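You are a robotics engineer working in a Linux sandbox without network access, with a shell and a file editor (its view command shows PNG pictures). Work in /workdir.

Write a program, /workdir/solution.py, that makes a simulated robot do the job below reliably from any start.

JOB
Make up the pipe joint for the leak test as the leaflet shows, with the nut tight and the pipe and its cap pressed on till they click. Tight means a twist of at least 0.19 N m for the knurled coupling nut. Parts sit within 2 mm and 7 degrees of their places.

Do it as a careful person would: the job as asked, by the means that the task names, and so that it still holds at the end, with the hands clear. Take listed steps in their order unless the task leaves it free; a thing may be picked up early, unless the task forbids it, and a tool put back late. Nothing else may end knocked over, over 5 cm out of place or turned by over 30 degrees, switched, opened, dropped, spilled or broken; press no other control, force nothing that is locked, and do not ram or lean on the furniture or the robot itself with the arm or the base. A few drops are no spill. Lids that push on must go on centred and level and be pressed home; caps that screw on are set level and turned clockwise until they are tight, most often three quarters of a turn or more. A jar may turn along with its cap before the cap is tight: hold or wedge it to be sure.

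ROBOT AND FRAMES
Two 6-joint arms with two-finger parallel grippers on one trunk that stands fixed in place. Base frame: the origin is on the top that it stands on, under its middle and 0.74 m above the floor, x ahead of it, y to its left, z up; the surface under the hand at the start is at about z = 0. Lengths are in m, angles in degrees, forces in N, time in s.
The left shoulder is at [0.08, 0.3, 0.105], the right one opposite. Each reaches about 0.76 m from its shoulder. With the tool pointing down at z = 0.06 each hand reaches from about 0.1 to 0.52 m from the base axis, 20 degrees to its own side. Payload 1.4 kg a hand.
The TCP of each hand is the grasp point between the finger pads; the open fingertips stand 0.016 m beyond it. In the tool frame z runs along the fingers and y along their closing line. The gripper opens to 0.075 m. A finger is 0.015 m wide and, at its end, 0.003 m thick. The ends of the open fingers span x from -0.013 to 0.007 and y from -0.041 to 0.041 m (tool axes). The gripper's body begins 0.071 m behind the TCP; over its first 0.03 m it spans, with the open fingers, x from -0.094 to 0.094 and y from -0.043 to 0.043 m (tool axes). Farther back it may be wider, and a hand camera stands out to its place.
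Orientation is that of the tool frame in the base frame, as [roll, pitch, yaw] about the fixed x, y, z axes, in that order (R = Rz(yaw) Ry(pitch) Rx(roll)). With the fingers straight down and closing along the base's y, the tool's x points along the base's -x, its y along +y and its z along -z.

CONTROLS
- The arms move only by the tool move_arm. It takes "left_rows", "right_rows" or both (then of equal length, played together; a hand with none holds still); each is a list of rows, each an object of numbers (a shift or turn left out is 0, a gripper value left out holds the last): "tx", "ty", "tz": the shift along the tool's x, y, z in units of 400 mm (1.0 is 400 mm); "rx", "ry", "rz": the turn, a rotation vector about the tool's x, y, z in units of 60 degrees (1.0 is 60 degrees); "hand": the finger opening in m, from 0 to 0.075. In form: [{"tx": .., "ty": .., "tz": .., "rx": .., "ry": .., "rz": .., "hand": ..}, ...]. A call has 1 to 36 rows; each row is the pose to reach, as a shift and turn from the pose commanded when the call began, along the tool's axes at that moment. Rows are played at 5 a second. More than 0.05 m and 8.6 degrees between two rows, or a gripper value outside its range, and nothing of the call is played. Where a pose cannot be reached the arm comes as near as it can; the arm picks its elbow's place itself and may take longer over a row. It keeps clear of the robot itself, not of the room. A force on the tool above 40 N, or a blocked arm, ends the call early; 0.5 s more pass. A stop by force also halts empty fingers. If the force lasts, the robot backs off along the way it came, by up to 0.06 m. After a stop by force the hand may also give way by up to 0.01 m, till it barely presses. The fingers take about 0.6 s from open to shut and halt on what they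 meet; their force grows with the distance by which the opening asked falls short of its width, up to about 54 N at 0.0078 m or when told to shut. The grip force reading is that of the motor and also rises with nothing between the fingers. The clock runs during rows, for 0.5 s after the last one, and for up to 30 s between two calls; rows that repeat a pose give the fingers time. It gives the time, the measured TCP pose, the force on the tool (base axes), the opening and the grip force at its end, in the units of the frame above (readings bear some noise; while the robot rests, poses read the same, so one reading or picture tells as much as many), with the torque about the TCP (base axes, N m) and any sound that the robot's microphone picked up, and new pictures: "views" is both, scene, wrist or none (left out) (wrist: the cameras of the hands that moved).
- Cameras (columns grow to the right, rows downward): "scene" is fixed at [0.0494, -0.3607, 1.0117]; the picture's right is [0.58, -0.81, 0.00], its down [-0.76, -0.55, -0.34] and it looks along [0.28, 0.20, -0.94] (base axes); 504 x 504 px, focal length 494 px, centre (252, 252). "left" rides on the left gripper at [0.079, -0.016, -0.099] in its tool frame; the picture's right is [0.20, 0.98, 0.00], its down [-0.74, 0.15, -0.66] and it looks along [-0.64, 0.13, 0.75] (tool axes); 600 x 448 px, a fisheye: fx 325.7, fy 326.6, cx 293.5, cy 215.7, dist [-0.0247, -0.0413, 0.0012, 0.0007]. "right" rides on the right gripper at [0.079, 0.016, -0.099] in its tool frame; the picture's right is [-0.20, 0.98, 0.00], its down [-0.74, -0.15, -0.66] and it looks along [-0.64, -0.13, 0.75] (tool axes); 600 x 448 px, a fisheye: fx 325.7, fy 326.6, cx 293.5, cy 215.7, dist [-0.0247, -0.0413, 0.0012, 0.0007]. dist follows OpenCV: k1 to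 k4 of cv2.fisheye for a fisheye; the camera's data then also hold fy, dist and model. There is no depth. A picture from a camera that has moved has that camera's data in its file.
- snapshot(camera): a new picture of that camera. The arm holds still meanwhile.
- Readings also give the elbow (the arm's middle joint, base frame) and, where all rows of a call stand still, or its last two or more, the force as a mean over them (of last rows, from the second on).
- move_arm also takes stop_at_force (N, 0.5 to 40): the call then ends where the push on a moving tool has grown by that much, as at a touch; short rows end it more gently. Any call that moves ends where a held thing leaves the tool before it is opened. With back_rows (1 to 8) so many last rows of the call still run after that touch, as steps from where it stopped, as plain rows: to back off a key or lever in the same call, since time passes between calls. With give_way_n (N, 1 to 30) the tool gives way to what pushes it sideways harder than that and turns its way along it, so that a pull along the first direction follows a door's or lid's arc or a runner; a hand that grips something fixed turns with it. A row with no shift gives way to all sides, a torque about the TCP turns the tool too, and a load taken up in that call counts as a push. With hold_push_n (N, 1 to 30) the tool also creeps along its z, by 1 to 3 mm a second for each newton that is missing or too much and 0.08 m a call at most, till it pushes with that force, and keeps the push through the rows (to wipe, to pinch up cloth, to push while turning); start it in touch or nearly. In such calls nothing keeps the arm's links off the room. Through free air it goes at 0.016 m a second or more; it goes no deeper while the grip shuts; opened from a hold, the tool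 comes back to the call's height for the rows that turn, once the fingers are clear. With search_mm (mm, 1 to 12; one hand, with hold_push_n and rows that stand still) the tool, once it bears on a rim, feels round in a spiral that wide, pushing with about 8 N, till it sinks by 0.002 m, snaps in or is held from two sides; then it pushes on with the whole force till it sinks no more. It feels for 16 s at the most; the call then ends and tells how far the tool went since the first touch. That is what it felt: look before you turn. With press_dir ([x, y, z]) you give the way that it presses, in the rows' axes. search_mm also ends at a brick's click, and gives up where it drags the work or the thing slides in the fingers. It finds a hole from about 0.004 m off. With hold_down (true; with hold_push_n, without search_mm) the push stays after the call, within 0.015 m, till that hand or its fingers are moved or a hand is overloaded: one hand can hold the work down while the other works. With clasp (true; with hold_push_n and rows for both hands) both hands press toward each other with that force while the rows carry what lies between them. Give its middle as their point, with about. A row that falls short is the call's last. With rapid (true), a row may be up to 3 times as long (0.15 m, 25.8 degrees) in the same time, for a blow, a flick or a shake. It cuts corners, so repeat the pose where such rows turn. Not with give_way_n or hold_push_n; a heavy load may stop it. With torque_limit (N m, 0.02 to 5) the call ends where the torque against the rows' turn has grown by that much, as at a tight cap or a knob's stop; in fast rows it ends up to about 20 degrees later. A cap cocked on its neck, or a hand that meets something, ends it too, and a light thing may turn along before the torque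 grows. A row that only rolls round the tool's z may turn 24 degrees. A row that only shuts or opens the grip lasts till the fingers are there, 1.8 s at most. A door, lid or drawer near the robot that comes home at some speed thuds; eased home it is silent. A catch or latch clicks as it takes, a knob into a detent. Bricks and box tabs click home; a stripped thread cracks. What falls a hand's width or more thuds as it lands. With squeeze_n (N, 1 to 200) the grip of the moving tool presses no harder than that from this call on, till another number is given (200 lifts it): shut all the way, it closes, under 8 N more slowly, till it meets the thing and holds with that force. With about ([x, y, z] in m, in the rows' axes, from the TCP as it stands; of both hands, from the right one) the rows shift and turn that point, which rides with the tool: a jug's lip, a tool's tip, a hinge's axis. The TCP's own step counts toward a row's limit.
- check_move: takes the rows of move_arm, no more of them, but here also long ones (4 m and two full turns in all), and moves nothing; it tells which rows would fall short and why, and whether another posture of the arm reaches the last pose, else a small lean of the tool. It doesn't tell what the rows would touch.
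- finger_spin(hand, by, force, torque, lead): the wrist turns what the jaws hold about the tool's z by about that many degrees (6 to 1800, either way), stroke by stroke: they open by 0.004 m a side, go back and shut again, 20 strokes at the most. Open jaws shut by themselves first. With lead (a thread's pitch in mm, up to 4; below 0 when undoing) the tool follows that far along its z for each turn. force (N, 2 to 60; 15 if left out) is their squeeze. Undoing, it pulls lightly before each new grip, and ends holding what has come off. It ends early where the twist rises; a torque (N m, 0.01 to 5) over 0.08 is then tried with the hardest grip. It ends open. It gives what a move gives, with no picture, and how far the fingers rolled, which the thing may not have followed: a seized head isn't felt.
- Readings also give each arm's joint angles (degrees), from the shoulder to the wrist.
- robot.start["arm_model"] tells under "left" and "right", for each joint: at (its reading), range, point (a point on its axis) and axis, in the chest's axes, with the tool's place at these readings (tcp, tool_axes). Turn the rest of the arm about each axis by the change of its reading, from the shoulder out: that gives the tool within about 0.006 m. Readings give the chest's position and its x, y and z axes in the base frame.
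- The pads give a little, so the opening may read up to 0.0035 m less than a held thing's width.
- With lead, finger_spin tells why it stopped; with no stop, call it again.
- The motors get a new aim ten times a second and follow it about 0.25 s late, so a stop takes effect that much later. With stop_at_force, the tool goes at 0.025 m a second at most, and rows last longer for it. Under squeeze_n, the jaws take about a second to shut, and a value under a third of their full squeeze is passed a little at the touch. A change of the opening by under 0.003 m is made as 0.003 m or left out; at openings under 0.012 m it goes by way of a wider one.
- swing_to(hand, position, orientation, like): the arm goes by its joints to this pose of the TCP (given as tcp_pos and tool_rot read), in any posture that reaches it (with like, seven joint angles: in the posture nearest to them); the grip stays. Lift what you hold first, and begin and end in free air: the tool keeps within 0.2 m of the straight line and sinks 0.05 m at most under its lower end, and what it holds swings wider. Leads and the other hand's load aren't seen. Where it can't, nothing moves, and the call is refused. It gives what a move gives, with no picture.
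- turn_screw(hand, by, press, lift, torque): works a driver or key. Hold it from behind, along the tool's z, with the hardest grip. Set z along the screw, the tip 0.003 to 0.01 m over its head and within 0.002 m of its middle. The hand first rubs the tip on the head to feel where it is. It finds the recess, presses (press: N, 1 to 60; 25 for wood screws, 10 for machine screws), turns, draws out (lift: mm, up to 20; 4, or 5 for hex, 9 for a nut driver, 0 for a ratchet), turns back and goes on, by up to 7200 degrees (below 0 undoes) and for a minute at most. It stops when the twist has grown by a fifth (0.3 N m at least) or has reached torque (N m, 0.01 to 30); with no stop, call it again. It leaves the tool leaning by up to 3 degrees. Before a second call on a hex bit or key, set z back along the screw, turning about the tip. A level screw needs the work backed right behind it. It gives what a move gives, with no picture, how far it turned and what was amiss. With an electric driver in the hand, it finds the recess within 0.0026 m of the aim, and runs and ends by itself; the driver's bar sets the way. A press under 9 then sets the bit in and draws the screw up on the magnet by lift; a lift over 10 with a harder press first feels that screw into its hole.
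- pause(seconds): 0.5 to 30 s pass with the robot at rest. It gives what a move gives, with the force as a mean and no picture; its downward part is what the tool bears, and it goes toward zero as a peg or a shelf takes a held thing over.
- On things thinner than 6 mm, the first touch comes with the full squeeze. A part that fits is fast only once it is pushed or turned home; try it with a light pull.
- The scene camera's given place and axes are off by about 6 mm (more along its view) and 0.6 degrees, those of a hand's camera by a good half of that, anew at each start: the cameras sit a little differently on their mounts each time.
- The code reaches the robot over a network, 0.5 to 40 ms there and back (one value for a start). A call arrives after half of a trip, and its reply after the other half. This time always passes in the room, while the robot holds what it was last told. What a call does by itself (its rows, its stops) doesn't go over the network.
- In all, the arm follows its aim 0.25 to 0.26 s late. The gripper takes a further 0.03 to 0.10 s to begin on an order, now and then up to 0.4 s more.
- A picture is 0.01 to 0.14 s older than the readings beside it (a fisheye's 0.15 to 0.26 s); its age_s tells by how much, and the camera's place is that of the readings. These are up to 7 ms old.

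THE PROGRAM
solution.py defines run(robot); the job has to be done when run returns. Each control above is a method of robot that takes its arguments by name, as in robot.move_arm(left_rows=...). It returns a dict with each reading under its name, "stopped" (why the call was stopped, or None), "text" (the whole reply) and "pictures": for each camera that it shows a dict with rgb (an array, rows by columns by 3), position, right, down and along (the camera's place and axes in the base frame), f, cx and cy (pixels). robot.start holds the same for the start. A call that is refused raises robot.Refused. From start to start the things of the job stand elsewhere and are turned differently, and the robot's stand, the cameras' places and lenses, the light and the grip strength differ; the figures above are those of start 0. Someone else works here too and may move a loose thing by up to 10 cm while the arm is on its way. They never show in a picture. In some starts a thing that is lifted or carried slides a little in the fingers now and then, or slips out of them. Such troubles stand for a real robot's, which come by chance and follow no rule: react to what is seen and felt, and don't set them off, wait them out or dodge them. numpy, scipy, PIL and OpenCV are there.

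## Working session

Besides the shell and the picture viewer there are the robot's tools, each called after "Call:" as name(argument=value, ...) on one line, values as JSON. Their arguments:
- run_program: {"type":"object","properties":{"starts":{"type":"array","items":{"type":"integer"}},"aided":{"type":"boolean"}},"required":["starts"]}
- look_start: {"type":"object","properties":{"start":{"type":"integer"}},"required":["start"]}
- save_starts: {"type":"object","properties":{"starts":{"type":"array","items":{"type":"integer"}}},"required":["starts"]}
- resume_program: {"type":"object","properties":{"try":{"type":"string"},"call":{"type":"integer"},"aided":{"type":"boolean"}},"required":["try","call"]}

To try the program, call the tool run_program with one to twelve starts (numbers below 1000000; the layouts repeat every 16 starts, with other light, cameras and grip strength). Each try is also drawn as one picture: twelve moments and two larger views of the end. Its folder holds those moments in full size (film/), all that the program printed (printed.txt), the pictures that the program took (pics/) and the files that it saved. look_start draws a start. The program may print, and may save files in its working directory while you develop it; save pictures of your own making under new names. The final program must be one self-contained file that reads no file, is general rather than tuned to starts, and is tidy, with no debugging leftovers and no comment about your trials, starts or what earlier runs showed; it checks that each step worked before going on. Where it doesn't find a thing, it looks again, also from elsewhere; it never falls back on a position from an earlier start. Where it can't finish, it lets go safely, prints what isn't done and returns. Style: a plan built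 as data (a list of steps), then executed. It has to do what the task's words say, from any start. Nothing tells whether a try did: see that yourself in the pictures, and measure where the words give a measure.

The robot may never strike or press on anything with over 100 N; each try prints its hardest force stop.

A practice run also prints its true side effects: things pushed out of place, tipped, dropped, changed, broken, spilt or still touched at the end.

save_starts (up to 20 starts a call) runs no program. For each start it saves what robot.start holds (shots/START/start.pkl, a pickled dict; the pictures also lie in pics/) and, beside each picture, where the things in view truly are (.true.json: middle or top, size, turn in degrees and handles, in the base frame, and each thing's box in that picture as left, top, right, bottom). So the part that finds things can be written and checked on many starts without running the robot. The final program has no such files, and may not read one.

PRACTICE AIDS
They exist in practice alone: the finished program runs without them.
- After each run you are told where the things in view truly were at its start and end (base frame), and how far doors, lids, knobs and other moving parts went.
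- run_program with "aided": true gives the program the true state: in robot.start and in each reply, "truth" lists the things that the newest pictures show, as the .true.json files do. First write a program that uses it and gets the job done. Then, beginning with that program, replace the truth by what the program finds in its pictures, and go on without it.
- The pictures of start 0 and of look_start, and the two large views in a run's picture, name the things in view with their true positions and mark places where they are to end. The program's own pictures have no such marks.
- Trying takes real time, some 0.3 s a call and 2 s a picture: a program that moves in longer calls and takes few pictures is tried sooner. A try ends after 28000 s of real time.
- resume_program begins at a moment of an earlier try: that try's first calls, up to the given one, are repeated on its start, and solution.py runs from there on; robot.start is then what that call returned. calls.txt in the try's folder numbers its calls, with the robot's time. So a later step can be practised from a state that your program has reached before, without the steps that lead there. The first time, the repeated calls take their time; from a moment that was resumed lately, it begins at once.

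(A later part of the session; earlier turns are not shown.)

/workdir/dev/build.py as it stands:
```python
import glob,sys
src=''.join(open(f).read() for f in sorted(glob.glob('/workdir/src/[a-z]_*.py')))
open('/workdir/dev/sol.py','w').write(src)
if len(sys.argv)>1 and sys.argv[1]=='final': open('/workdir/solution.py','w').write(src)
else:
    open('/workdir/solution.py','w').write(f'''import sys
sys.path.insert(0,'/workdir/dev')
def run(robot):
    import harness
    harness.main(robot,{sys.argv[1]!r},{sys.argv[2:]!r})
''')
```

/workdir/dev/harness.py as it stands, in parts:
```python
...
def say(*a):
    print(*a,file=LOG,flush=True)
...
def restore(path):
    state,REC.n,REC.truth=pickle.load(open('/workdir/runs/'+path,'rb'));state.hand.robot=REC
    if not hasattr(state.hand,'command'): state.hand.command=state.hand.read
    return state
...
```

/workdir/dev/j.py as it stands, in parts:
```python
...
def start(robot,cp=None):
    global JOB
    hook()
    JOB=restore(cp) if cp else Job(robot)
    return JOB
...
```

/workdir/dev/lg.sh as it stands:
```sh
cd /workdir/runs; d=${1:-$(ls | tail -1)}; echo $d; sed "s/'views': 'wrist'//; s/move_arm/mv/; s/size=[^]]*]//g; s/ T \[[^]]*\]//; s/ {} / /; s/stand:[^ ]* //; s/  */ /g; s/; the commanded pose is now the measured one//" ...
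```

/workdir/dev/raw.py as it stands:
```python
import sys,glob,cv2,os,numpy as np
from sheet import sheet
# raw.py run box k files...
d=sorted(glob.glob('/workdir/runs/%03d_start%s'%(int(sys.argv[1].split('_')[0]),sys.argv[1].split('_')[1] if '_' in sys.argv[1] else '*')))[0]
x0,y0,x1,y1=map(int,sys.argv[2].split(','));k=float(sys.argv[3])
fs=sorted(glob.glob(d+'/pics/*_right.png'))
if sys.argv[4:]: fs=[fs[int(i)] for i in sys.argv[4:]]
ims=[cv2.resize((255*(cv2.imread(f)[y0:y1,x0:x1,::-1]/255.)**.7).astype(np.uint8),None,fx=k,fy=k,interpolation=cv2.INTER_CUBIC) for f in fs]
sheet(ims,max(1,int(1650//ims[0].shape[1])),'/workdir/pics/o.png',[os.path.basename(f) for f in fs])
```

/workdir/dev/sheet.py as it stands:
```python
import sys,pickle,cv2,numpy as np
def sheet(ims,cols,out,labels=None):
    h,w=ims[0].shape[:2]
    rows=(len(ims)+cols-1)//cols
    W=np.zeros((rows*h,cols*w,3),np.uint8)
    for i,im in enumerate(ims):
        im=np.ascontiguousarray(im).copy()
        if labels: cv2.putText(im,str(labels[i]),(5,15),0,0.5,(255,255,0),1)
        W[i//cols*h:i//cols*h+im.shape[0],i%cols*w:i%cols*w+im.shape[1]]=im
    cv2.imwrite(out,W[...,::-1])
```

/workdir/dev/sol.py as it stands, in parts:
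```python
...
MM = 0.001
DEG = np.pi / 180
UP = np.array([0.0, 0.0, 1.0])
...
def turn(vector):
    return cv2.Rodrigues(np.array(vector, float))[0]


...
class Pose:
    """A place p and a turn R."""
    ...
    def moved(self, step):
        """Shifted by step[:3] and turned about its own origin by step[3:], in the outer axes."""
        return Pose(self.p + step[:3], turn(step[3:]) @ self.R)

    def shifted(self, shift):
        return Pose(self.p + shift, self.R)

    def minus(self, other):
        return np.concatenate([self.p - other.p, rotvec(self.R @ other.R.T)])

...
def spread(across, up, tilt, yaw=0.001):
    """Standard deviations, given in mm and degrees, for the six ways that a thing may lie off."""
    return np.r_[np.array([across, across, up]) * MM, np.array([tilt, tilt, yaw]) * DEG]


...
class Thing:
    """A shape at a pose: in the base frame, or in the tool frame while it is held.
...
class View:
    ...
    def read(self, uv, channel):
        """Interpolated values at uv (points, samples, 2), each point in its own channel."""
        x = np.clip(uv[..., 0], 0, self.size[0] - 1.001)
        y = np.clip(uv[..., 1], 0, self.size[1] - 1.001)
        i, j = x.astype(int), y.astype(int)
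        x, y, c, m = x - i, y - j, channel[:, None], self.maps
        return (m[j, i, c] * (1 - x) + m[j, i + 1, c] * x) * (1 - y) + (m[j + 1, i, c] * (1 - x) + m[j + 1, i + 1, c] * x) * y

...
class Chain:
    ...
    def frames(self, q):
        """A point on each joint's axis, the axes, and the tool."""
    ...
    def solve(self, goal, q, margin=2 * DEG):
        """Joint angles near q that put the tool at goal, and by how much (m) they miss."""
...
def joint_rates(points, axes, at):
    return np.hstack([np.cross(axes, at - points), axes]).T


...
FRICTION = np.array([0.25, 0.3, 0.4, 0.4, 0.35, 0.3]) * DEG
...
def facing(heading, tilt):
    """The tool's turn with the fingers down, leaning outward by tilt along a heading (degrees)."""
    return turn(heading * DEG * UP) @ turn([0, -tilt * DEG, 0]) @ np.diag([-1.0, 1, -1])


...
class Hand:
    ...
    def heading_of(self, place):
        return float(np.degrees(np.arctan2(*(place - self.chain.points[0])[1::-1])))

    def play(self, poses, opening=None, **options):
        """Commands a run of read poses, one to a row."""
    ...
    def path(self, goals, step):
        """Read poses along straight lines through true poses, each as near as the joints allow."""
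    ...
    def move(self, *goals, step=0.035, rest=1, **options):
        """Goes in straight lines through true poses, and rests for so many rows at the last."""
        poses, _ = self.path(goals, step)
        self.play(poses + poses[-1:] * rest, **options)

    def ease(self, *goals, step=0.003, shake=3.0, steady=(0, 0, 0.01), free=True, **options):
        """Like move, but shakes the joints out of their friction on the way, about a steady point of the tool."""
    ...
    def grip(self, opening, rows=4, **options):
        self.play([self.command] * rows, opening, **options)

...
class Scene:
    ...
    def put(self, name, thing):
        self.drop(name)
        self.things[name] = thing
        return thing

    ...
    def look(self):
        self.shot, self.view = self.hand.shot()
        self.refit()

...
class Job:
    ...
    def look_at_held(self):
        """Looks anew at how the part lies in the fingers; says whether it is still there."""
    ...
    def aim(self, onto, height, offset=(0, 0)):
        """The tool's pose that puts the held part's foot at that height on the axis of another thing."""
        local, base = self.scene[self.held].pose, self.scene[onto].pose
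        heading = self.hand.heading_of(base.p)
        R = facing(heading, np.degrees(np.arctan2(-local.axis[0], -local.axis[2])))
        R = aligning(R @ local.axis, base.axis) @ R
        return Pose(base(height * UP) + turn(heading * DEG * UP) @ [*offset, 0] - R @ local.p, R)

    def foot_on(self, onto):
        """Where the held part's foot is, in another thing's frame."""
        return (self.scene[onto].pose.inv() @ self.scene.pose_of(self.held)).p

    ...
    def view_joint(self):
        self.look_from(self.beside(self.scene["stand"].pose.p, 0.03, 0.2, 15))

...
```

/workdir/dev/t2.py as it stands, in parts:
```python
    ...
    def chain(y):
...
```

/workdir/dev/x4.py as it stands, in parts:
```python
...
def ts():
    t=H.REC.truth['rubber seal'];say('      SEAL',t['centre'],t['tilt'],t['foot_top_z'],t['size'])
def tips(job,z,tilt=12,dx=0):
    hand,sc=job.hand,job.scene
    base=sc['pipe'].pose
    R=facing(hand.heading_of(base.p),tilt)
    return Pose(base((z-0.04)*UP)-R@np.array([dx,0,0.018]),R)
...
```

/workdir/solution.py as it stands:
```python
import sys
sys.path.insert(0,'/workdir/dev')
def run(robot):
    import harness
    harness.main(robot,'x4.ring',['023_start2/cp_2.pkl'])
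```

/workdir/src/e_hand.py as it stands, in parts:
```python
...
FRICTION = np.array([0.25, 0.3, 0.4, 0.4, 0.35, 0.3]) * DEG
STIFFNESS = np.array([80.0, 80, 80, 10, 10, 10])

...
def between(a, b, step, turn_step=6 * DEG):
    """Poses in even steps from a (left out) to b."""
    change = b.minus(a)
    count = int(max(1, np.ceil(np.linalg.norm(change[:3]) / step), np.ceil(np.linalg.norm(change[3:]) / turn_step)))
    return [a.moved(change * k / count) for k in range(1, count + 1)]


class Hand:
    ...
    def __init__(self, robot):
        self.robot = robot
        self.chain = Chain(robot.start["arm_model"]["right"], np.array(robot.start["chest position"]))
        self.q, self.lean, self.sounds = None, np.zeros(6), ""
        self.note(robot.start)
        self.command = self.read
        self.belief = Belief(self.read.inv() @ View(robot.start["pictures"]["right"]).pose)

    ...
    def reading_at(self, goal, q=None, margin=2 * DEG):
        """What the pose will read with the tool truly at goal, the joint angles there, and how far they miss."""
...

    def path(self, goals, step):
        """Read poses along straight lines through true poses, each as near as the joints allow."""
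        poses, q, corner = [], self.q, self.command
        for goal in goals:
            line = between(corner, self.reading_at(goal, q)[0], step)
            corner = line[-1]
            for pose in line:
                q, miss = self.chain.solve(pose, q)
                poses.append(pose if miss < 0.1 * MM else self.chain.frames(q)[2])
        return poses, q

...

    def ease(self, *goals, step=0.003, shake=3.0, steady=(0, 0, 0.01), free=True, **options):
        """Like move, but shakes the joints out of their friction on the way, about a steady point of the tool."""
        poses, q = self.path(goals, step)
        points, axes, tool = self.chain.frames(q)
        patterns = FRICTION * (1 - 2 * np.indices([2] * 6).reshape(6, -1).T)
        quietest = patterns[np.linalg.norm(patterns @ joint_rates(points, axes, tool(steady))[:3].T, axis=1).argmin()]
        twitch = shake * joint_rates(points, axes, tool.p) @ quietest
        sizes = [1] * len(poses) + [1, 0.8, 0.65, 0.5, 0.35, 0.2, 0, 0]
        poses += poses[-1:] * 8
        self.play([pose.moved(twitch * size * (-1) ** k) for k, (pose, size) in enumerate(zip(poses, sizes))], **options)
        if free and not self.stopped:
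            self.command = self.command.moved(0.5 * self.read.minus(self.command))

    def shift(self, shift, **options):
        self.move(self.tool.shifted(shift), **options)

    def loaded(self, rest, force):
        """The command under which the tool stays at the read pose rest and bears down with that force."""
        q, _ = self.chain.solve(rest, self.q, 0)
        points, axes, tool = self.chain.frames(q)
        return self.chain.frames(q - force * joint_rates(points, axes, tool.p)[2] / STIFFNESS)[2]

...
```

```bash
cd /workdir/dev; sed -i 's#; s/  \*/ /g#; s/stand:[^ ]* //; s/  */ /g#' lg.sh; sh lg.sh | sed 's/liner:[^ ]* //; s/grip r:[^ ]* //; s/nut:[^ ]* //' | tail -n +12| cut -c1-170; python raw.py 25 220,60,380,270 2 -10 -9 -8 -7 -6 -5 -4 -3 -2 -1
```

```text
 look thrust:0.71/154 HELD thrust ring loc [-0.91 -0.22 14.1 ] tilt 0.5 foot [-14.57 319.99 0.26] T(351 120 z40 t0 y-90)
 > pick thrust ring -> None
#64 mv 16 t 183.7 [0.3634, -0.1995, 0.1934] F [1.2, 0.6, 1.9] o 0.0323 54.0 
 look pipe:0.83/89 thrust:0.52/114 HELD thrust ring loc [-1.06 -0.16 13.58] tilt 1.2 foot [ -0.76 2.85 137.51] T(366 -197 z177 t2 y-150)
#65 mv 12 t 187.5 [0.3636, -0.2027, 0.1849] F [-0.2, 0.5, -0.8] o 0.0323 54.7 
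 look pipe:0.84/88 thrust:0.43/93 HELD thrust ring loc [-1.13 -0.32 13.34] tilt 0.8 foot [ -0.96 -0.78 129.22] T(367 -200 z169 t1 y-150)
 SEAL [0.368, -0.199, 0.161] 3 [0.158, 0.165] [0.034, 0.034, 0.005]
#66 mv 9 t 190.6 [0.3647, -0.2017, 0.1832] F [0.4, -1.3, -0.6] o 0.0323 54.3 
 look pipe:0.91/97 thrust:0.48/104 HELD thrust ring loc [-0.9 -0.12 14.04] tilt 2.6 foot [ 0.4 0.84 126.93] T(368 -199 z167 t1 y-150)
 SEAL [0.368, -0.199, 0.161] 3 [0.158, 0.165] [0.034, 0.034, 0.005]
== checkpoint r call 66
#67 mv 11 t 194.2 [0.3648, -0.2026, 0.1803] F [-2.1, -1.0, -0.9] o 0.0323 53.9 
 look pipe:0.85/89 thrust:0.41/88 HELD thrust ring loc [-0.96 -0.2 13.97] tilt 0.2 foot [ -0.02 -0.38 123.73] T(367 -200 z164 t1 y-150)
 SEAL [0.368, -0.199, 0.161] 2 [0.158, 0.165] [0.034, 0.034, 0.005]
#68 mv 10 t 197.7 [0.3645, -0.2025, 0.1802] F [0.0, -0.2, 2.4] o 0.0323 54.1 
 look pipe:0.86/88 thrust:0.43/94 HELD thrust ring loc [-0.94 -0.16 14.05] tilt 1.0 foot [ -0.27 -0.44 123.85] T(367 -200 z164 t0 y-150)
 SEAL [0.368, -0.199, 0.161] 2 [0.158, 0.165] [0.034, 0.034, 0.005]
#69 mv 10 t 201.1 [0.364, -0.2017, 0.1802] F [2.4, 0.4, 6.8] o 0.0323 53.9 
 look pipe:0.86/88 thrust:0.44/95 HELD thrust ring loc [-0.97 -0.12 13.91] tilt 1.0 foot [ -0.33 -0.36 123.99] T(367 -200 z164 t0 y-150)
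 SEAL [0.368, -0.199, 0.161] 2 [0.158, 0.165] [0.034, 0.034, 0.005]
#70 mv 11 t 204.8 [0.3639, -0.2021, 0.1799] F [-1.2, -0.6, 5.2] o 0.0323 54.3 
 look pipe:0.88/89 thrust:0.44/96 HELD thrust ring loc [-0.98 -0.21 13.89] tilt 1.8 foot [ -0.32 -0.41 123.94] T(367 -200 z164 t1 y-150)
 SEAL [0.368, -0.199, 0.161] 2 [0.158, 0.165] [0.034, 0.034, 0.005]
#71 mv 11 t 208.4 [0.3639, -0.2019, 0.1797] F [-1.3, -0.8, 5.5] o 0.0323 54.7 
 look pipe:0.86/88 thrust:0.44/95 HELD thrust ring loc [-0.98 -0.19 13.9 ] tilt 2.3 foot [ -0.14 -0.47 124.02] T(367 -200 z164 t1 y-150)
 SEAL [0.368, -0.199, 0.161] 2 [0.158, 0.165] [0.034, 0.034, 0.005]
#72 mv 13 t 212.3 [0.3632, -0.2018, 0.1789] F [-2.2, 0.1, 10.1] o 0.0321 53.9 
 look pipe:0.86/86 thrust:0.44/95 HELD thrust ring loc [-1.01 -0.17 13.81] tilt 3.0 foot [ -0.45 -0.27 123.79] T(367 -200 z163 t2 y-150)
 SEAL [0.368, -0.199, 0.161] 2 [0.158, 0.164] [0.034, 0.034, 0.005]
#73 mv 14 t 216.5 [0.3622, -0.2027, 0.178] F [-2.7, -1.5, 16.3] o 0.0321 54.1 
 look pipe:0.90/93 thrust:0.42/90 HELD thrust ring loc [-0.99 -0.15 13.87] tilt 4.7 foot [ -1.18 -0.66 123.32] T(366 -200 z162 t4 y-149)
 SEAL [0.367, -0.199, 0.161] 3 [0.157, 0.165] [0.034, 0.034, 0.005]
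#74 mv 18 t 221.5 [0.363, -0.2016, 0.1678] F [-4.8, -2.1, 21.4] o 0.0321 53.8 
 look pipe:0.72/80 thrust:0.45/88 HELD thrust ring loc [-0.88 -0.16 14.26] tilt 8.4 foot [ 0.57 -0.01 116.15] T(366 -200 z155 t6 y-149)
 SEAL [0.367, -0.2, 0.155] 6 [0.15, 0.159] [0.034, 0.034, 0.005]
```

View /workdir/pics/o.png

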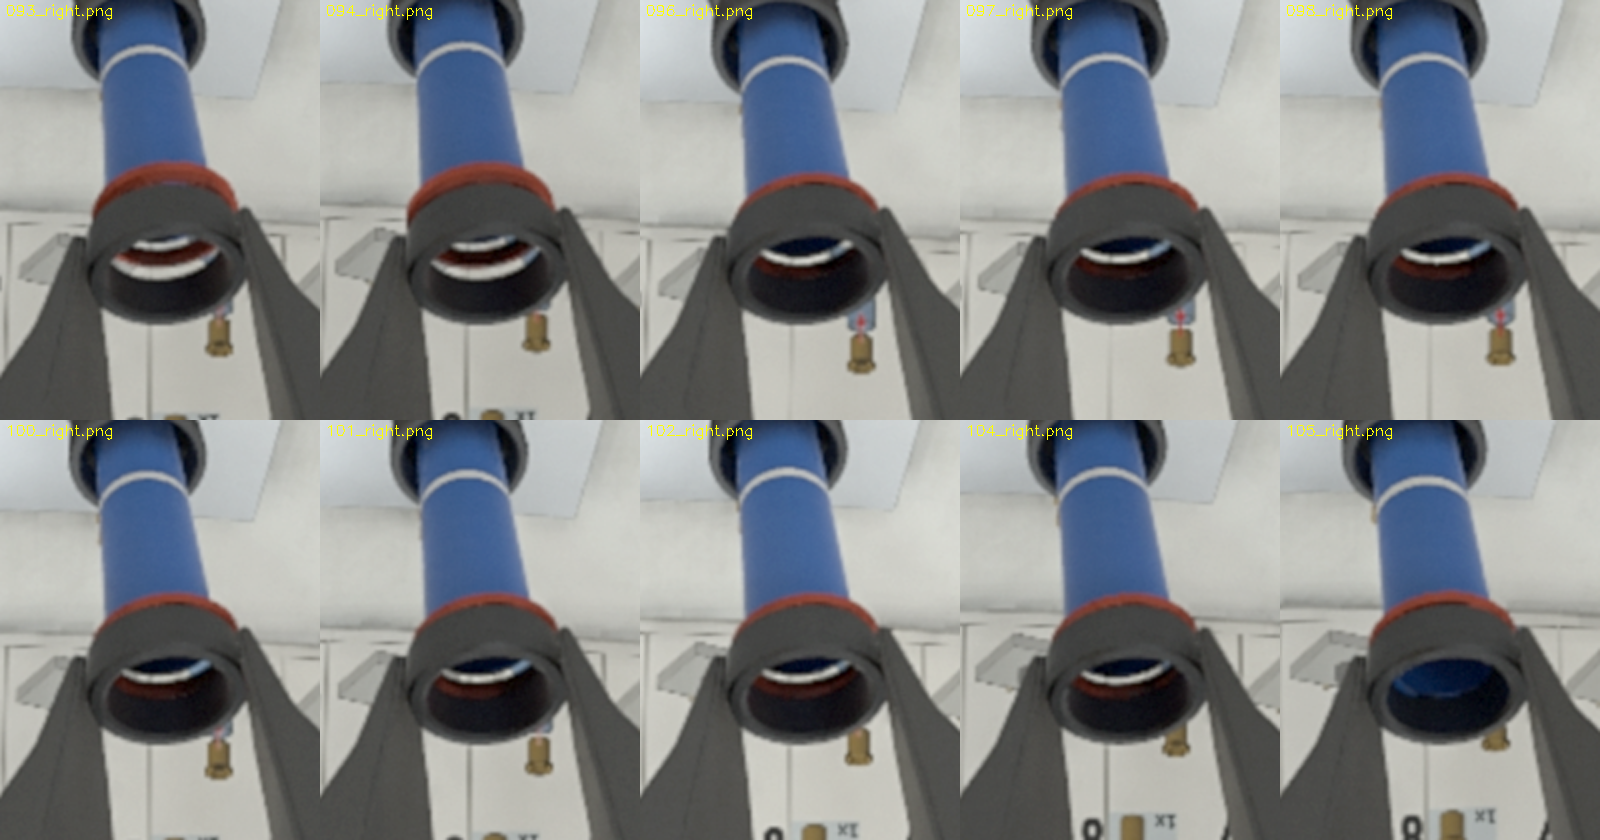

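```bash
cd /workdir/dev; cat >> x4.py <<'E'
def ease2(self,goal,sizes,shake,sign,steady=(0,0,0.01),mode='quiet'):
    poses,q=self.path([goal],0.003)
    points,axes,tool=self.chain.frames(q)
    patterns=FRICTION*(1-2*np.indices([2]*6).reshape(6,-1).T);patterns=patterns[patterns[:,0]>0]
    quietest=patterns[np.linalg.norm(patterns@joint_rates(points,axes,tool(steady))[:3].T,axis=1).argmin()]
    twitch=shake*joint_rates(points,axes,tool.p)@quietest
    sizes=[1]*len(poses)+list(sizes);poses+=poses[-1:]*(len(sizes)-len(poses))
    self.play([p.moved(twitch*s*sign*(-1)**(len(sizes)-k)) for k,(p,s) in enumerate(zip(poses,sizes))],views='wrist')
    return quietest/FRICTION
def prec(robot,cp):
    job=j.start(robot,cp);hand,sc=job.hand,job.scene
    rng=np.random.default_rng(0)
    base=tips(job,0.172,15)
    hand.move(base,opening=0.045,views='wrist');sc.look()
    V={'A':([1,.8,.65,.5,.35,.2,0,0],3),'B':([1,.9,.8,.7,.6,.52,.44,.37,.3,.24,.18,.12,0,0],3),'C':([1,.85,.7,.55,.4,.25,0,0],2)}
    for name,(sizes,shake) in V.items():
        E=[];Er=[]
        for k in range(12):
            goal=base.shifted(rng.normal(0,0.001,3));q0=hand.q
            pat=ease2(hand,goal,sizes,shake,1);cmd=hand.command;pred=hand.tool
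            sc.look()
            e=hand.tool.minus(goal)*U;E.append(e);Er.append(hand.read.minus(cmd)*U)
            say('RES',name,pat,'true-goal',e,'read-cmd',Er[-1],'lean',hand.lean)
        say('SUM',name,'mean',np.mean(E,0),'sd',np.std(E,0),'read mean',np.mean(Er,0),'sd',np.std(Er,0))
E
python build.py x4.prec 023_start2/cp_2.pkl
```

```text
(no output)
```

Call:
resume_program(try="023_start2", call=58, aided=true)

```text
start 2: the program ran to its end; ended at 276 s after 37 calls; force stops 0; side effects: none; picture: runs/026_start2/film.png
truly, at the start (base frame, m): fitting stand middle [0.38, -0.2, 0.043], turned -90.0 degrees; rubber seal middle [0.35, 0.04, 0.023], turned -90.0 degrees; thrust ring middle [0.35, 0.12, 0.022], turned -90.0 degrees; grip ring middle [0.44, 0.04, 0.023], turned -90.0 degrees; pipe liner middle [0.402, 0.117, 0.022], turned -114.0 degrees; marked pipe middle [0.449, -0.509, 0.068], turned -89.0 degrees; knurled coupling nut middle [0.358, -0.436, 0.029], turned -89.0 degrees; push-on cap middle [0.37, -0.517, 0.031], turned 31.0 degrees; coupling board middle [0.399, -0.47, 0.014], turned -89.0 degrees; ring board middle [0.395, 0.08, 0.012], turned -90.0 degrees
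truly, at the end (base frame, m): fitting stand middle [0.38, -0.2, 0.043], turned -90.0 degrees; rubber seal middle [0.368, -0.199, 0.161], turned -151.0 degrees; thrust ring middle [0.35, 0.12, 0.022], turned -90.0 degrees; grip ring middle [0.44, 0.04, 0.023], turned -90.0 degrees; pipe liner middle [0.402, 0.117, 0.022], turned -114.0 degrees; marked pipe middle [0.367, -0.2, 0.1], turned -43.0 degrees; knurled coupling nut middle [0.358, -0.436, 0.029], turned -89.0 degrees; push-on cap middle [0.37, -0.516, 0.031], turned 31.0 degrees; ring board middle [0.395, 0.08, 0.012], turned -90.0 degrees; pipe joint leaflet middle [0.626, -0.212, 0.133], turned -91.0 degrees; coupling board middle [0.399, -0.47, 0.014], turned -89.0 degrees
```

```bash
cd /workdir/dev; grep 'RES\|SUM\|Trace' ../runs/026_start2/log.txt | cut -c1-210
```

```text
RES A [ 1.  1. -1.  1.  1. -1.] true-goal [ 0.16  0.88  1.27  0.05 -0.2   0.12] read-cmd [ 0.4   0.21  1.13  0.06 -0.19  0.01] lean [ 1.  1. -1. -1.  1.  1.]
RES A [ 1.  1. -1.  1.  1. -1.] true-goal [ 0.82 -0.61  0.37  0.09 -0.25  0.07] read-cmd [ 0.88 -0.61  0.64  0.09 -0.29  0.02] lean [-0.2  1.  -0.2 -1.   0.6  0.2]
RES A [ 1.  1. -1.  1.  1. -1.] true-goal [ 0.78 -0.96  1.18 -0.03 -0.3  -0.11] read-cmd [ 0.71 -0.39  1.01  0.   -0.3   0.05] lean [ 0.6  1.  -1.  -1.   1.   1. ]
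RES A [ 1.  1. -1.  1.  1. -1.] true-goal [ 1.32  0.48  0.69  0.04 -0.17  0.13] read-cmd [ 1.45 -0.29  0.71  0.03 -0.18  0.01] lean [ 0.2 -0.6  0.6 -1.   0.6  0.2]
RES A [ 1.  1. -1.  1.  1. -1.] true-goal [ 0.79 -0.94  0.79  0.1  -0.27 -0.17] read-cmd [ 0.8  -0.24  0.56  0.08 -0.27 -0.07] lean [ 0.6 -1.   1.  -1.   0.6  0.6]
RES A [ 1.  1. -1.  1.  1. -1.] true-goal [ 0.48 -0.02  0.3  -0.01 -0.3  -0.  ] read-cmd [ 0.33 -0.11  0.44  0.01 -0.3  -0.  ] lean [ 0.6 -0.2 -0.6 -0.6  0.6  0.2]
RES A [ 1.  1. -1.  1.  1. -1.] true-goal [ 1.21  0.25  1.07  0.01 -0.28  0.07] read-cmd [ 1.28 -0.19  1.09 -0.   -0.3  -0.  ] lean [ 1.   1.  -1.   0.6  0.6  1. ]
RES A [ 1.  1. -1.  1.  1. -1.] true-goal [ 0.6  -0.15  0.64 -0.16 -0.11 -0.02] read-cmd [ 0.64 -0.16  0.49 -0.15 -0.12 -0.05] lean [ 0.2  1.  -1.   1.   1.  -0.2]
RES A [ 1.  1. -1.  1.  1. -1.] true-goal [ 0.7  -0.21  0.93  0.01 -0.27 -0.03] read-cmd [ 0.81 -0.1   1.    0.   -0.27  0.01] lean [ 0.6  0.2  0.2 -0.2  1.   0.6]
RES A [ 1.  1. -1.  1.  1. -1.] true-goal [ 0.24 -0.95  0.05 -0.01 -0.26  0.08] read-cmd [ 0.24 -0.45  0.14  0.01 -0.27  0.07] lean [ 0.2 -1.   1.  -0.2  0.6  0.2]
RES A [ 1.  1. -1.  1.  1. -1.] true-goal [ 0.83  0.19  0.04  0.11 -0.25 -0.06] read-cmd [ 0.86 -0.08  0.21  0.08 -0.24  0.  ] lean [ 1.  -0.6  1.  -1.   0.6  1. ]
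RES A [ 1.  1. -1.  1.  1. -1.] true-goal [ 0.48  0.07  0.8  -0.01 -0.26  0.07] read-cmd [ 0.51 -0.34  0.81  0.01 -0.28  0.01] lean [ 0.6  1.  -1.   0.6  0.6  0.2]
SUM A mean [ 0.7  -0.16  0.68  0.02 -0.24  0.01] sd [0.33 0.57 0.4  0.07 0.06 0.09] read mean [ 0.74 -0.23  0.69  0.02 -0.25  0.  ] sd [0.35 0.2  0.32 0.06 0.05 0.04]
RES B [ 1.  1. -1.  1.  1. -1.] true-goal [ 0.56 -0.82  1.25  0.02 -0.12  0.14] read-cmd [ 0.69 -0.6   0.76  0.05 -0.14  0.09] lean [ 0.2 -0.2 -0.2  1.   0.2 -0.2]
RES B [ 1.  1. -1.  1.  1. -1.] true-goal [ 0.77 -1.23  0.59 -0.13 -0.2   0.03] read-cmd [ 0.74 -1.29  0.71 -0.16 -0.19 -0.  ] lean [-1.   1.  -1.   1.   0.6 -1. ]
RES B [ 1.  1. -1.  1.  1. -1.] true-goal [ 1.37  0.01  0.53  0.11 -0.31  0.  ] read-cmd [ 1.61  0.05  0.39  0.12 -0.34  0.08] lean [ 0.6  1.   0.2 -1.   0.6  0.6]
RES B [ 1.  1. -1.  1.  1. -1.] true-goal [ 0.45 -0.56 -0.01 -0.05 -0.37  0.08] read-cmd [ 0.27 -0.15  0.31 -0.08 -0.4   0.15] lean [ 1.  -0.6  0.6  0.6  1.   1. ]
RES B [ 1.  1. -1.  1.  1. -1.] true-goal [ 0.18  0.32  1.09  0.11 -0.3   0.21] read-cmd [ 0.58 -0.32  0.77  0.13 -0.31  0.14] lean [ 0.2  1.  -0.6  0.2  0.2  0.2]
RES B [ 1.  1. -1.  1.  1. -1.] true-goal [ 1.56  0.11  0.44  0.05 -0.35  0.1 ] read-cmd [ 1.1   0.13  0.58  0.04 -0.35  0.08] lean [-0.2 -1.   1.  -0.6  0.6  0.2]
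RES B [ 1.  1. -1.  1.  1. -1.] true-goal [ 0.29 -0.34  0.39 -0.1  -0.31 -0.09] read-cmd [ 0.48  0.    0.35 -0.07 -0.31 -0.03] lean [ 0.6 -1.   1.  -0.6  1.   1. ]
RES B [ 1.  1. -1.  1.  1. -1.] true-goal [ 0.68 -0.09  0.65  0.03 -0.53  0.16] read-cmd [ 0.72  0.52  0.77  0.01 -0.58  0.21] lean [-0.6 -0.2  1.  -1.   0.6 -1. ]
RES B [ 1.  1. -1.  1.  1. -1.] true-goal [ 0.18  0.66  0.79  0.01 -0.25  0.1 ] read-cmd [ 0.34 -0.19  0.53  0.03 -0.23 -0.02] lean [-0.6 -0.2 -1.   1.   0.6 -0.6]
RES B [ 1.  1. -1.  1.  1. -1.] true-goal [ 0.74 -0.88  0.71 -0.05 -0.16 -0.09] read-cmd [ 0.68 -0.94  0.77 -0.02 -0.16 -0.1 ] lean [-0.6  0.2  0.2 -0.2  1.   0.2]
RES B [ 1.  1. -1.  1.  1. -1.] true-goal [ 0.47 -0.38  0.33  0.15 -0.38  0.05] read-cmd [ 0.69 -0.65  0.3   0.14 -0.41  0.04] lean [-0.2  1.  -1.  -1.   0.6  0.2]
RES B [ 1.  1. -1.  1.  1. -1.] true-goal [ 1.77 -0.61  0.6  -0.07 -0.36  0.07] read-cmd [ 1.49 -0.23  0.46 -0.06 -0.36  0.1 ] lean [-0.2 -1.   1.  -0.6  1.  -0.2]
SUM B mean [ 0.75 -0.32  0.61  0.01 -0.3   0.06] sd [0.51 0.52 0.32 0.08 0.11 0.09] read mean [ 0.78 -0.31  0.56  0.01 -0.31  0.06] sd [0.4  0.48 0.18 0.09 0.12 0.08]
RES C [ 1.  1. -1.  1.  1. -1.] true-goal [ 1.49 -0.35  0.36  0.14 -0.3  -0.  ] read-cmd [ 1.47 -0.14  0.35  0.12 -0.29  0.02] lean [-1.   1.  -1.   0.6  0.2 -1. ]
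RES C [ 1.  1. -1.  1.  1. -1.] true-goal [ 0.97  0.04  0.73  0.13 -0.3  -0.13] read-cmd [ 0.95  0.01  0.63  0.14 -0.31 -0.11] lean [-0.2 -1.   1.  -0.6  0.6  0.6]
RES C [ 1.  1. -1.  1.  1. -1.] true-goal [ 1.1   0.05  0.02  0.06 -0.32 -0.04] read-cmd [ 1.16 -0.18  0.25  0.03 -0.34 -0.06] lean [ 1.   1.  -0.2 -1.   1.   1. ]
RES C [ 1.  1. -1.  1.  1. -1.] true-goal [ 0.53  0.14 -0.14 -0.04 -0.18  0.12] read-cmd [ 0.87  0.1  -0.2  -0.   -0.13  0.06] lean [-0.2 -0.2  1.  -1.   0.6 -0.6]
RES C [ 1.  1. -1.  1.  1. -1.] true-goal [ 0.65 -0.37  0.59  0.17 -0.08 -0.03] read-cmd [ 0.61 -0.34  0.56  0.14 -0.13 -0.03] lean [-0.2  0.2 -1.   1.   0.2 -0.2]
RES C [ 1.  1. -1.  1.  1. -1.] true-goal [ 0.98 -0.18  0.07 -0.04 -0.45 -0.21] read-cmd [ 0.77  0.41  0.1  -0.01 -0.44 -0.1 ] lean [-0.6  1.  -1.   0.6  1.  -0.2]
RES C [ 1.  1. -1.  1.  1. -1.] true-goal [ 0.73  0.12  0.96  0.02 -0.35  0.04] read-cmd [ 0.85 -0.01  0.75  0.01 -0.34  0.01] lean [ 1.  -0.6  1.  -0.6  1.   0.6]
RES C [ 1.  1. -1.  1.  1. -1.] true-goal [ 0.57  0.69  0.86  0.09 -0.19  0.14] read-cmd [ 0.76  0.35  0.89  0.07 -0.22  0.07] lean [ 0.6 -0.2 -0.2  1.   0.2 -0.2]
RES C [ 1.  1. -1.  1.  1. -1.] true-goal [ 1.43  0.1   0.49  0.04 -0.36 -0.13] read-cmd [ 1.    0.12  0.63  0.04 -0.31 -0.09] lean [-0.6 -0.6  1.  -1.   0.6 -0.2]
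RES C [ 1.  1. -1.  1.  1. -1.] true-goal [-0.17 -1.04  0.48 -0.   -0.17 -0.17] read-cmd [ 0.13 -0.46  0.43  0.06 -0.16 -0.11] lean [ 0.2 -1.  -0.2  1.   0.6  0.2]
RES C [ 1.  1. -1.  1.  1. -1.] true-goal [ 0.36  1.16  0.64  0.07 -0.3   0.26] read-cmd [ 0.59  0.43  0.49  0.07 -0.34  0.13] lean [-0.6 -0.2 -1.   0.2  0.2 -1. ]
RES C [ 1.  1. -1.  1.  1. -1.] true-goal [ 1.18 -0.4   0.35  0.06 -0.2   0.15] read-cmd [ 0.79  0.4   0.39  0.05 -0.22  0.26] lean [-0.6 -0.6  0.2 -0.2  0.2 -1. ]
SUM C mean [ 0.82 -0.    0.45  0.06 -0.27  0.  ] sd [0.45 0.53 0.33 0.06 0.1  0.14] read mean [ 0.83  0.06  0.44  0.06 -0.27  0.01] sd [0.31 0.29 0.28 0.05 0.09 0.11]
```

```bash
cd /workdir/dev; cat >> x4.py <<'E'
def seal_on_rim(job):
    sc=job.scene;p=sc['pipe'].pose
    pose=sc['seal'].pose if 'seal' in sc else Pose(p(0.1187*UP))
    t=sc.put('seal',Thing('seal',Pose(np.r_[pose.p[:2],p(0.1187*UP)[2]],pose.R),spread(2,0.4,5)));sc.look()
    say('   seal est',(t.pose(0.003*UP)-sc['pipe'].pose(0.12*UP))*1e3,'axis',t.pose.axis/DEG,'m %.2f'%t.match,'hand',(job.hand.tool([0,0,0.006])-sc['pipe'].pose(0.12*UP))*1e3);ts()
    return t.match>0.4
def cage(job,dx=0,dy=0,dz=0):
    p=job.scene['pipe'].pose;R=facing(job.hand.heading_of(p.p),15)
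    return Pose(p((0.122+dz)*UP)-R@[0,0,0.006]+turn(job.hand.heading_of(p.p)*DEG*UP)@[dx,dy,0],R)
def nudge(robot,cp):
    job=j.start(robot,cp);hand,sc=job.hand,job.scene
    hand.move(cage(job,dz=0.014),opening=0.042,views='wrist');seal_on_rim(job)
    hand.ease(cage(job),views='wrist');seal_on_rim(job)
    hand.grip(0.037,views='wrist');seal_on_rim(job)
    for dy in (-1.5,-2.5,0,-3.5,0,2.5,0,-3.5,0):
        hand.ease(cage(job,dy=dy*MM),shake=2,views='wrist')
        if not seal_on_rim(job): break
    hand.grip(0.05);job.view_joint();ts()
E
python build.py x4.nudge 023_start2/cp_2.pkl
```

```text
(no output)
```

Call:
resume_program(try="023_start2", call=58, aided=true)

```text
start 2: the program ran to its end; ended at 198 s after 14 calls; force stops 0; side effects: none; picture: runs/027_start2/film.png
truly, at the start (base frame, m): fitting stand middle [0.38, -0.2, 0.043], turned -90.0 degrees; rubber seal middle [0.35, 0.04, 0.023], turned -90.0 degrees; thrust ring middle [0.35, 0.12, 0.022], turned -90.0 degrees; grip ring middle [0.44, 0.04, 0.023], turned -90.0 degrees; pipe liner middle [0.402, 0.117, 0.022], turned -114.0 degrees; marked pipe middle [0.449, -0.509, 0.068], turned -89.0 degrees; knurled coupling nut middle [0.358, -0.436, 0.029], turned -89.0 degrees; push-on cap middle [0.37, -0.517, 0.031], turned 31.0 degrees; coupling board middle [0.399, -0.47, 0.014], turned -89.0 degrees; ring board middle [0.395, 0.08, 0.012], turned -90.0 degrees
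truly, at the end (base frame, m): fitting stand middle [0.38, -0.2, 0.043], turned -90.0 degrees; rubber seal middle [0.368, -0.199, 0.161], turned -151.0 degrees; thrust ring middle [0.35, 0.12, 0.022], turned -90.0 degrees; grip ring middle [0.44, 0.04, 0.023], turned -90.0 degrees; pipe liner middle [0.402, 0.117, 0.022], turned -114.0 degrees; marked pipe middle [0.367, -0.2, 0.1], turned -43.0 degrees; knurled coupling nut middle [0.358, -0.436, 0.029], turned -89.0 degrees; push-on cap middle [0.37, -0.516, 0.031], turned 31.0 degrees; ring board middle [0.395, 0.08, 0.012], turned -90.0 degrees; pipe joint leaflet middle [0.626, -0.212, 0.133], turned -91.0 degrees; coupling board middle [0.399, -0.47, 0.014], turned -89.0 degrees
```

```bash
cd /workdir/dev; sh lg.sh | grep -v ' look' | cut -c1-170; python raw.py 27 220,60,380,270 2
```

```text
027_start2
#59 mv 2 hand 0.0420 t 164.2 [0.3655, -0.2025, 0.1817] F [-4.3, -1.9, -2.8] o 0.042 0.1 
 seal est [0.25 1.04 2.26] axis [ 2.35 1.62 57.22] m 0.75 hand [-2.26 -2.17 18.63]
 SEAL [0.368, -0.199, 0.161] 3 [0.158, 0.165] [0.034, 0.034, 0.005]
#60 mv 13 t 167.8 [0.3686, -0.2007, 0.166] F [-1.0, 0.1, -1.6] o 0.042 0.0 
 seal est [1.17 1.34 1.21] axis [ 1.9 1.6 57.24] m 0.63 hand [1.58 0.6 3.44]
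 SEAL [0.368, -0.199, 0.161] 3 [0.158, 0.165] [0.034, 0.034, 0.005]
#61 mv 4 hand 0.0370 t 169.7 [0.3687, -0.201, 0.166] F [-1.2, -0.6, -0.7] o 0.0371 0.1 
 seal est [1.42 1.41 1.06] axis [ 2.1 0.97 57.25] m 0.80 hand [1.52 0.56 3.56]
 SEAL [0.368, -0.199, 0.161] 3 [0.158, 0.165] [0.034, 0.034, 0.005]
#62 mv 9 t 172.4 [0.3685, -0.2026, 0.1642] F [-1.2, 0.3, -0.7] o 0.0371 0.1 
 seal est [1.05 1.42 1.4 ] axis [ 2.84 1.02 57.22] m 0.72 hand [ 1.13 -0.92 1.77]
 SEAL [0.368, -0.199, 0.161] 3 [0.158, 0.165] [0.034, 0.034, 0.005]
#63 mv 9 t 175.1 [0.3687, -0.2026, 0.1643] F [0.4, -0.1, 1.1] o 0.0371 0.2 
 seal est [1.07 1.54 1.27] axis [ 2.95 0.5 57.22] m 0.73 hand [ 1.29 -0.97 1.88]
 SEAL [0.368, -0.199, 0.161] 3 [0.158, 0.165] [0.034, 0.034, 0.005]
#64 mv 9 t 177.8 [0.3672, -0.2024, 0.1644] F [-2.0, -0.6, -1.0] o 0.0371 0.0 
 seal est [1.36 1.43 1.24] axis [ 2.51 0.94 57.23] m 0.70 hand [-0.08 -1.25 1.77]
 SEAL [0.368, -0.199, 0.161] 3 [0.158, 0.165] [0.034, 0.034, 0.005]
#65 mv 9 t 180.4 [0.3674, -0.2029, 0.1649] F [-0.4, 0.6, -0.1] o 0.0371 0.4 
 seal est [1.41 1.15 1.28] axis [ 2.23 1. 57.24] m 0.74 hand [-0.05 -1.42 2.35]
 SEAL [0.368, -0.199, 0.161] 3 [0.158, 0.165] [0.034, 0.034, 0.005]
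#66 mv 9 t 183.2 [0.3682, -0.2026, 0.1647] F [-0.2, 0.2, -0.1] o 0.0371 0.1 
 seal est [1.36 1.11 1.5 ] axis [ 1.4 1.78 57.25] m 0.72 hand [ 0.63 -1. 2. ]
 SEAL [0.368, -0.199, 0.161] 3 [0.158, 0.165] [0.034, 0.034, 0.005]
#67 mv 9 t 185.8 [0.3667, -0.1993, 0.1641] F [-0.9, -0.5, -1.4] o 0.0371 0.1 
 seal est [1.13 0.83 1.81] axis [ 0.87 2.57 57.23] m 0.75 hand [-0.34 1.64 1.32]
 SEAL [0.368, -0.199, 0.161] 3 [0.158, 0.165] [0.034, 0.034, 0.005]
#68 mv 9 t 188.6 [0.367, -0.2016, 0.1654] F [-0.5, 0.3, -0.9] o 0.0371 0.0 
 seal est [1.75 1.43 1. ] axis [ 2.05 1.27 57.24] m 0.73 hand [-0.42 -0.24 2.85]
 SEAL [0.368, -0.199, 0.161] 3 [0.158, 0.165] [0.034, 0.034, 0.005]
#69 mv 10 t 191.5 [0.3677, -0.2031, 0.165] F [-0.4, 1.2, -0.4] o 0.0371 0.2 
 seal est [1.35 1.23 1.32] axis [ 2.31 1.41 57.23] m 0.68 hand [ 0.11 -1.5 2.54]
 SEAL [0.368, -0.199, 0.161] 3 [0.158, 0.165] [0.034, 0.034, 0.005]
#70 mv 9 t 194.2 [0.3687, -0.202, 0.1649] F [-0.4, 0.1, -0.4] o 0.0371 0.2 
 seal est [1.53 1.1 1.42] axis [ 1.04 1.89 57.26] m 0.74 hand [ 1.5 -0.55 2.25]
 SEAL [0.368, -0.199, 0.161] 3 [0.158, 0.165] [0.034, 0.034, 0.005]
#71 mv 4 hand 0.0500 t 196.1 [0.3687, -0.2022, 0.1649] F [0.7, 0.0, 0.2] o 0.05 0.0 
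#72 mv 5 t 197.7 [0.3425, -0.2094, 0.1969] F [1.7, -0.3, 0.6] o 0.05 0.2 
 SEAL [0.368, -0.199, 0.161] 3 [0.158, 0.165] [0.034, 0.034, 0.005]
```

View /workdir/pics/o.png

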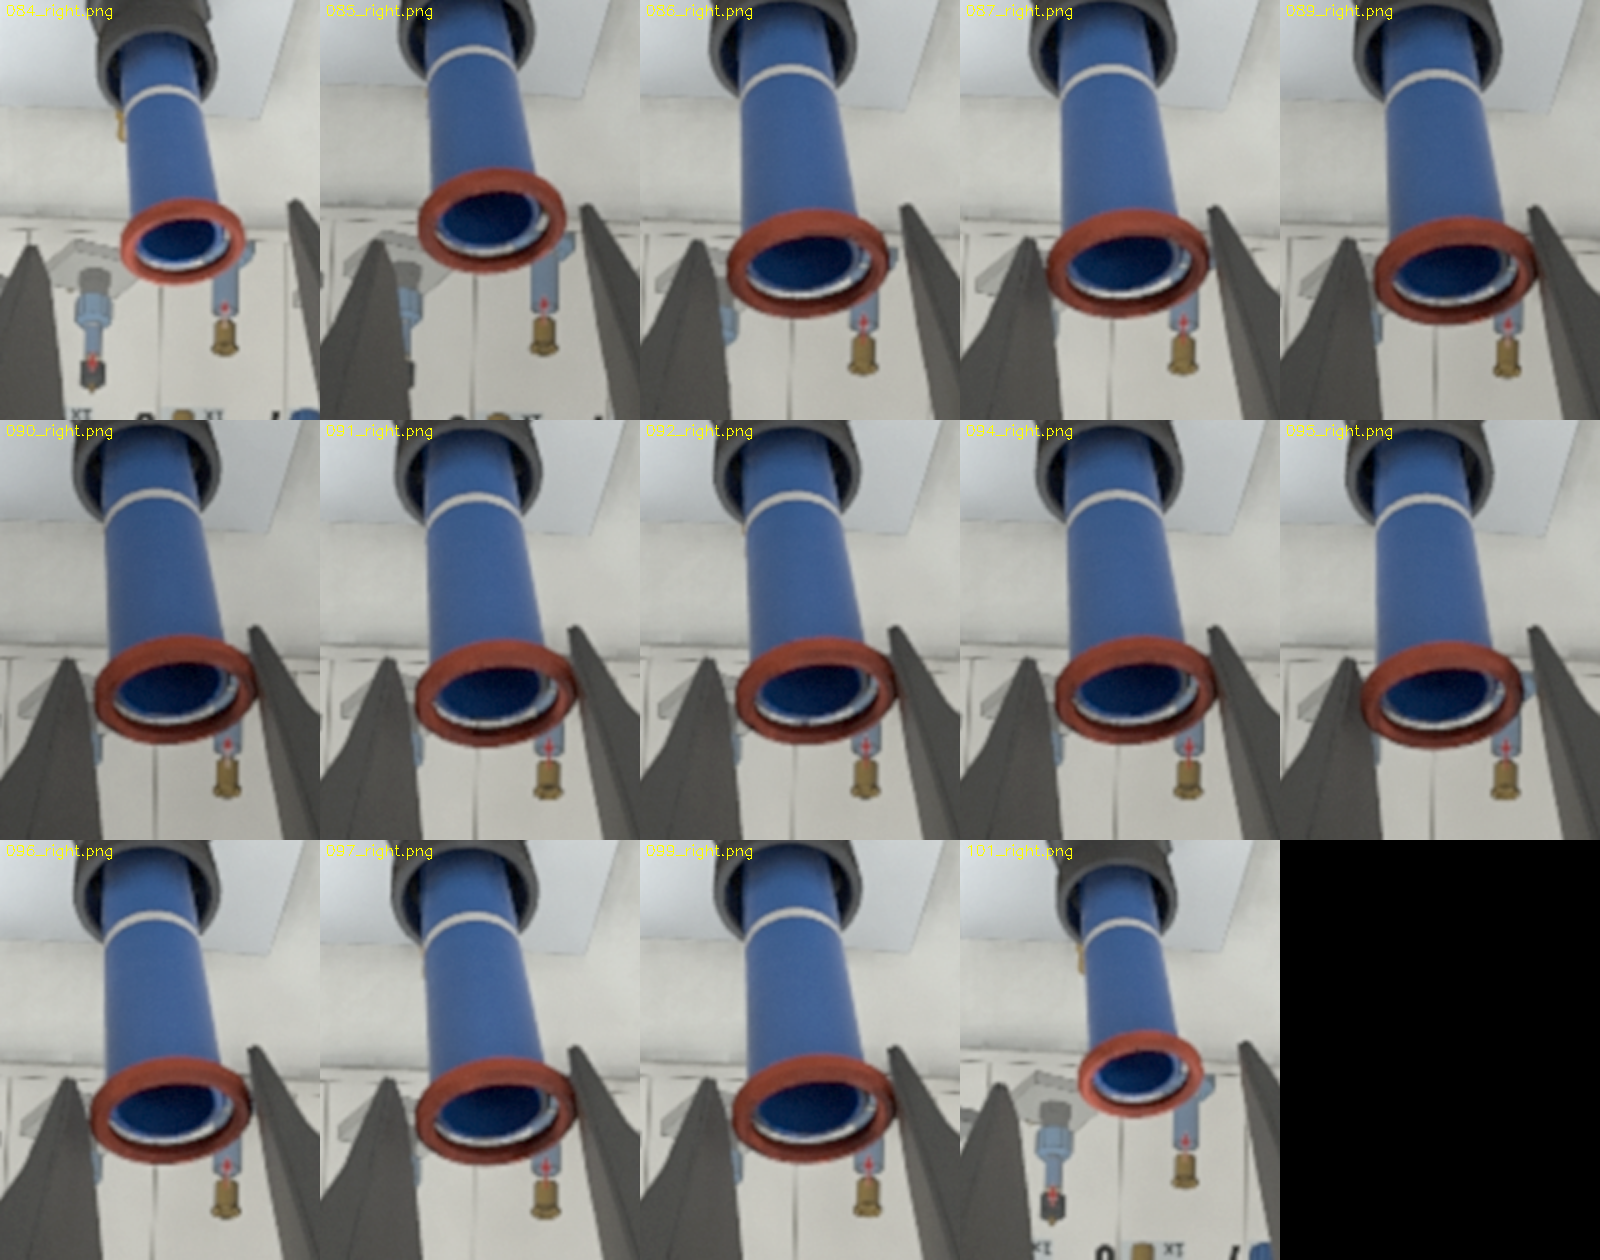

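```bash
cd /workdir; python - <<'E'
p='src/e_hand.py';s=open(p).read()
a=s.index('    def ease(');b=s.index('    def shift(')
s=s[:a]+'''    def ease(self, *goals, step=0.003, shake=3.0, steady=(0, 0, 0.01), free=True, force=0.0, **options):
        """Like move, but shakes the joints out of their friction on the way, about a steady point of the tool."""
        poses, q = self.path(goals, step, force)
        points, axes, tool = self.chain.frames(q)
        patterns = FRICTION * (1 - 2 * np.indices([2] * 6).reshape(6, -1).T)[:32]
        quietest = patterns[np.linalg.norm(patterns @ joint_rates(points, axes, tool(steady))[:3].T, axis=1).argmin()]
        twitch = shake * joint_rates(points, axes, tool.p) @ quietest
        sizes = np.r_[np.ones(len(poses)), 1, 0.8, 0.65, 0.5, 0.35, 0.2, 0, 0]
        sizes[-2::-2] *= -1
        poses += poses[-1:] * 8
        self.play([pose.moved(twitch * size - self.lag * (force == 0)) for pose, size in zip(poses, sizes)], **options)
        if free and not self.stopped:
            self.lag += 0.4 * (np.clip(self.read.minus(self.command), -MOST_LAG, MOST_LAG) - self.lag)

'''+s[b:]
s=s.replace('''    def path(self, goals, step):''','''    def path(self, goals, step, force=0.0):''')
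s=s.replace('''            line = between(corner, self.reading_at(goal, q)[0], step)''','''            line = between(corner, self.loaded(self.reading_at(goal, q)[0], force), step)''')
s=s.replace('''        q, _ = self.chain.solve(rest, self.q, 0)
        points, axes, tool = self.chain.frames(q)
        return self.chain.frames(q - force * joint_rates(points, axes, tool.p)[2] / STIFFNESS)[2]''','''        q, _ = self.chain.solve(rest, self.q, 0)
        points, axes, tool = self.chain.frames(q)
        return self.chain.frames(q - force * joint_rates(points, axes, tool.p)[2] / STIFFNESS)[2] if force else rest''')
s=s.replace('''self.q, self.lean, self.sounds = None, np.zeros(6), ""''','''self.q, self.lean, self.lag, self.sounds = None, np.zeros(6), np.zeros(6), ""''')
s=s.replace('''STIFFNESS =''','''MOST_LAG = spread(1.5, 1.5, 0.6, 0.6)
STIFFNESS =''')
open(p,'w').write(s)
p='dev/harness.py';s=open(p).read()
s=s.replace("    if not hasattr(state.hand,'command')","    if not hasattr(state.hand,'lag'): state.hand.lag=np.zeros(6)\n    if not hasattr(state.hand,'command')")
open(p,'w').write(s)
E
cd dev; cat >> x4.py <<'E'
def slide(robot,cp):
    job=j.start(robot,cp);hand,sc=job.hand,job.scene
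    hand.ease(job.aim('pipe',0.124),steady=sc[job.held].pose.p,views='wrist');job.look_at_held();ts()
    for f in (3,6,9,12,15,18,21,24,27):
        z=job.foot_on('pipe')[2]
        hand.ease(job.aim('pipe',z),steady=sc[job.held].pose.p,step=0.003,shake=2.5,free=False,force=f,views='wrist');job.look_at_held();say('force',f);ts()
        if job.foot_on('pipe')[2]<0.116: break
    for f in (0,3,3,6,6,9,9,12,12,15,15,18,18):
        z=job.foot_on('pipe')[2]
        hand.ease(job.aim('pipe',z),steady=sc[job.held].pose.p,step=0.003,shake=2.5,free=False,force=f,views='wrist');job.look_at_held();say('force',f);ts()
        if job.foot_on('pipe')[2]<0.075: break
E
python build.py x4.slide 025_start2/cp_r.pkl
```

```text
(no output)
```

Call:
resume_program(try="025_start2", call=66, aided=true)

```text
start 2: the program ran to its end; ended at 279 s after 22 calls; force stops 0; side effects: cf thrust is still touched; picture: runs/028_start2/film.png
truly, at the start (base frame, m): fitting stand middle [0.38, -0.2, 0.043], turned -90.0 degrees; rubber seal middle [0.35, 0.04, 0.023], turned -90.0 degrees; thrust ring middle [0.35, 0.12, 0.022], turned -90.0 degrees; grip ring middle [0.44, 0.04, 0.023], turned -90.0 degrees; pipe liner middle [0.402, 0.117, 0.022], turned -114.0 degrees; marked pipe middle [0.449, -0.509, 0.068], turned -89.0 degrees; knurled coupling nut middle [0.358, -0.436, 0.029], turned -89.0 degrees; push-on cap middle [0.37, -0.517, 0.031], turned 31.0 degrees; coupling board middle [0.399, -0.47, 0.014], turned -89.0 degrees; ring board middle [0.395, 0.08, 0.012], turned -90.0 degrees
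truly, at the end (base frame, m): fitting stand middle [0.38, -0.2, 0.043], turned -90.0 degrees; rubber seal middle [0.367, -0.2, 0.113], turned -153.0 degrees; thrust ring middle [0.368, -0.2, 0.122], turned -146.0 degrees; grip ring middle [0.44, 0.04, 0.023], turned -90.0 degrees; pipe liner middle [0.402, 0.117, 0.022], turned -114.0 degrees; marked pipe middle [0.367, -0.2, 0.1], turned -44.0 degrees; knurled coupling nut middle [0.358, -0.436, 0.029], turned -89.0 degrees; push-on cap middle [0.37, -0.516, 0.031], turned 31.0 degrees; ring board middle [0.395, 0.08, 0.012], turned -90.0 degrees; pipe joint leaflet middle [0.626, -0.212, 0.133], turned -91.0 degrees; coupling board middle [0.399, -0.47, 0.014], turned -89.0 degrees
```

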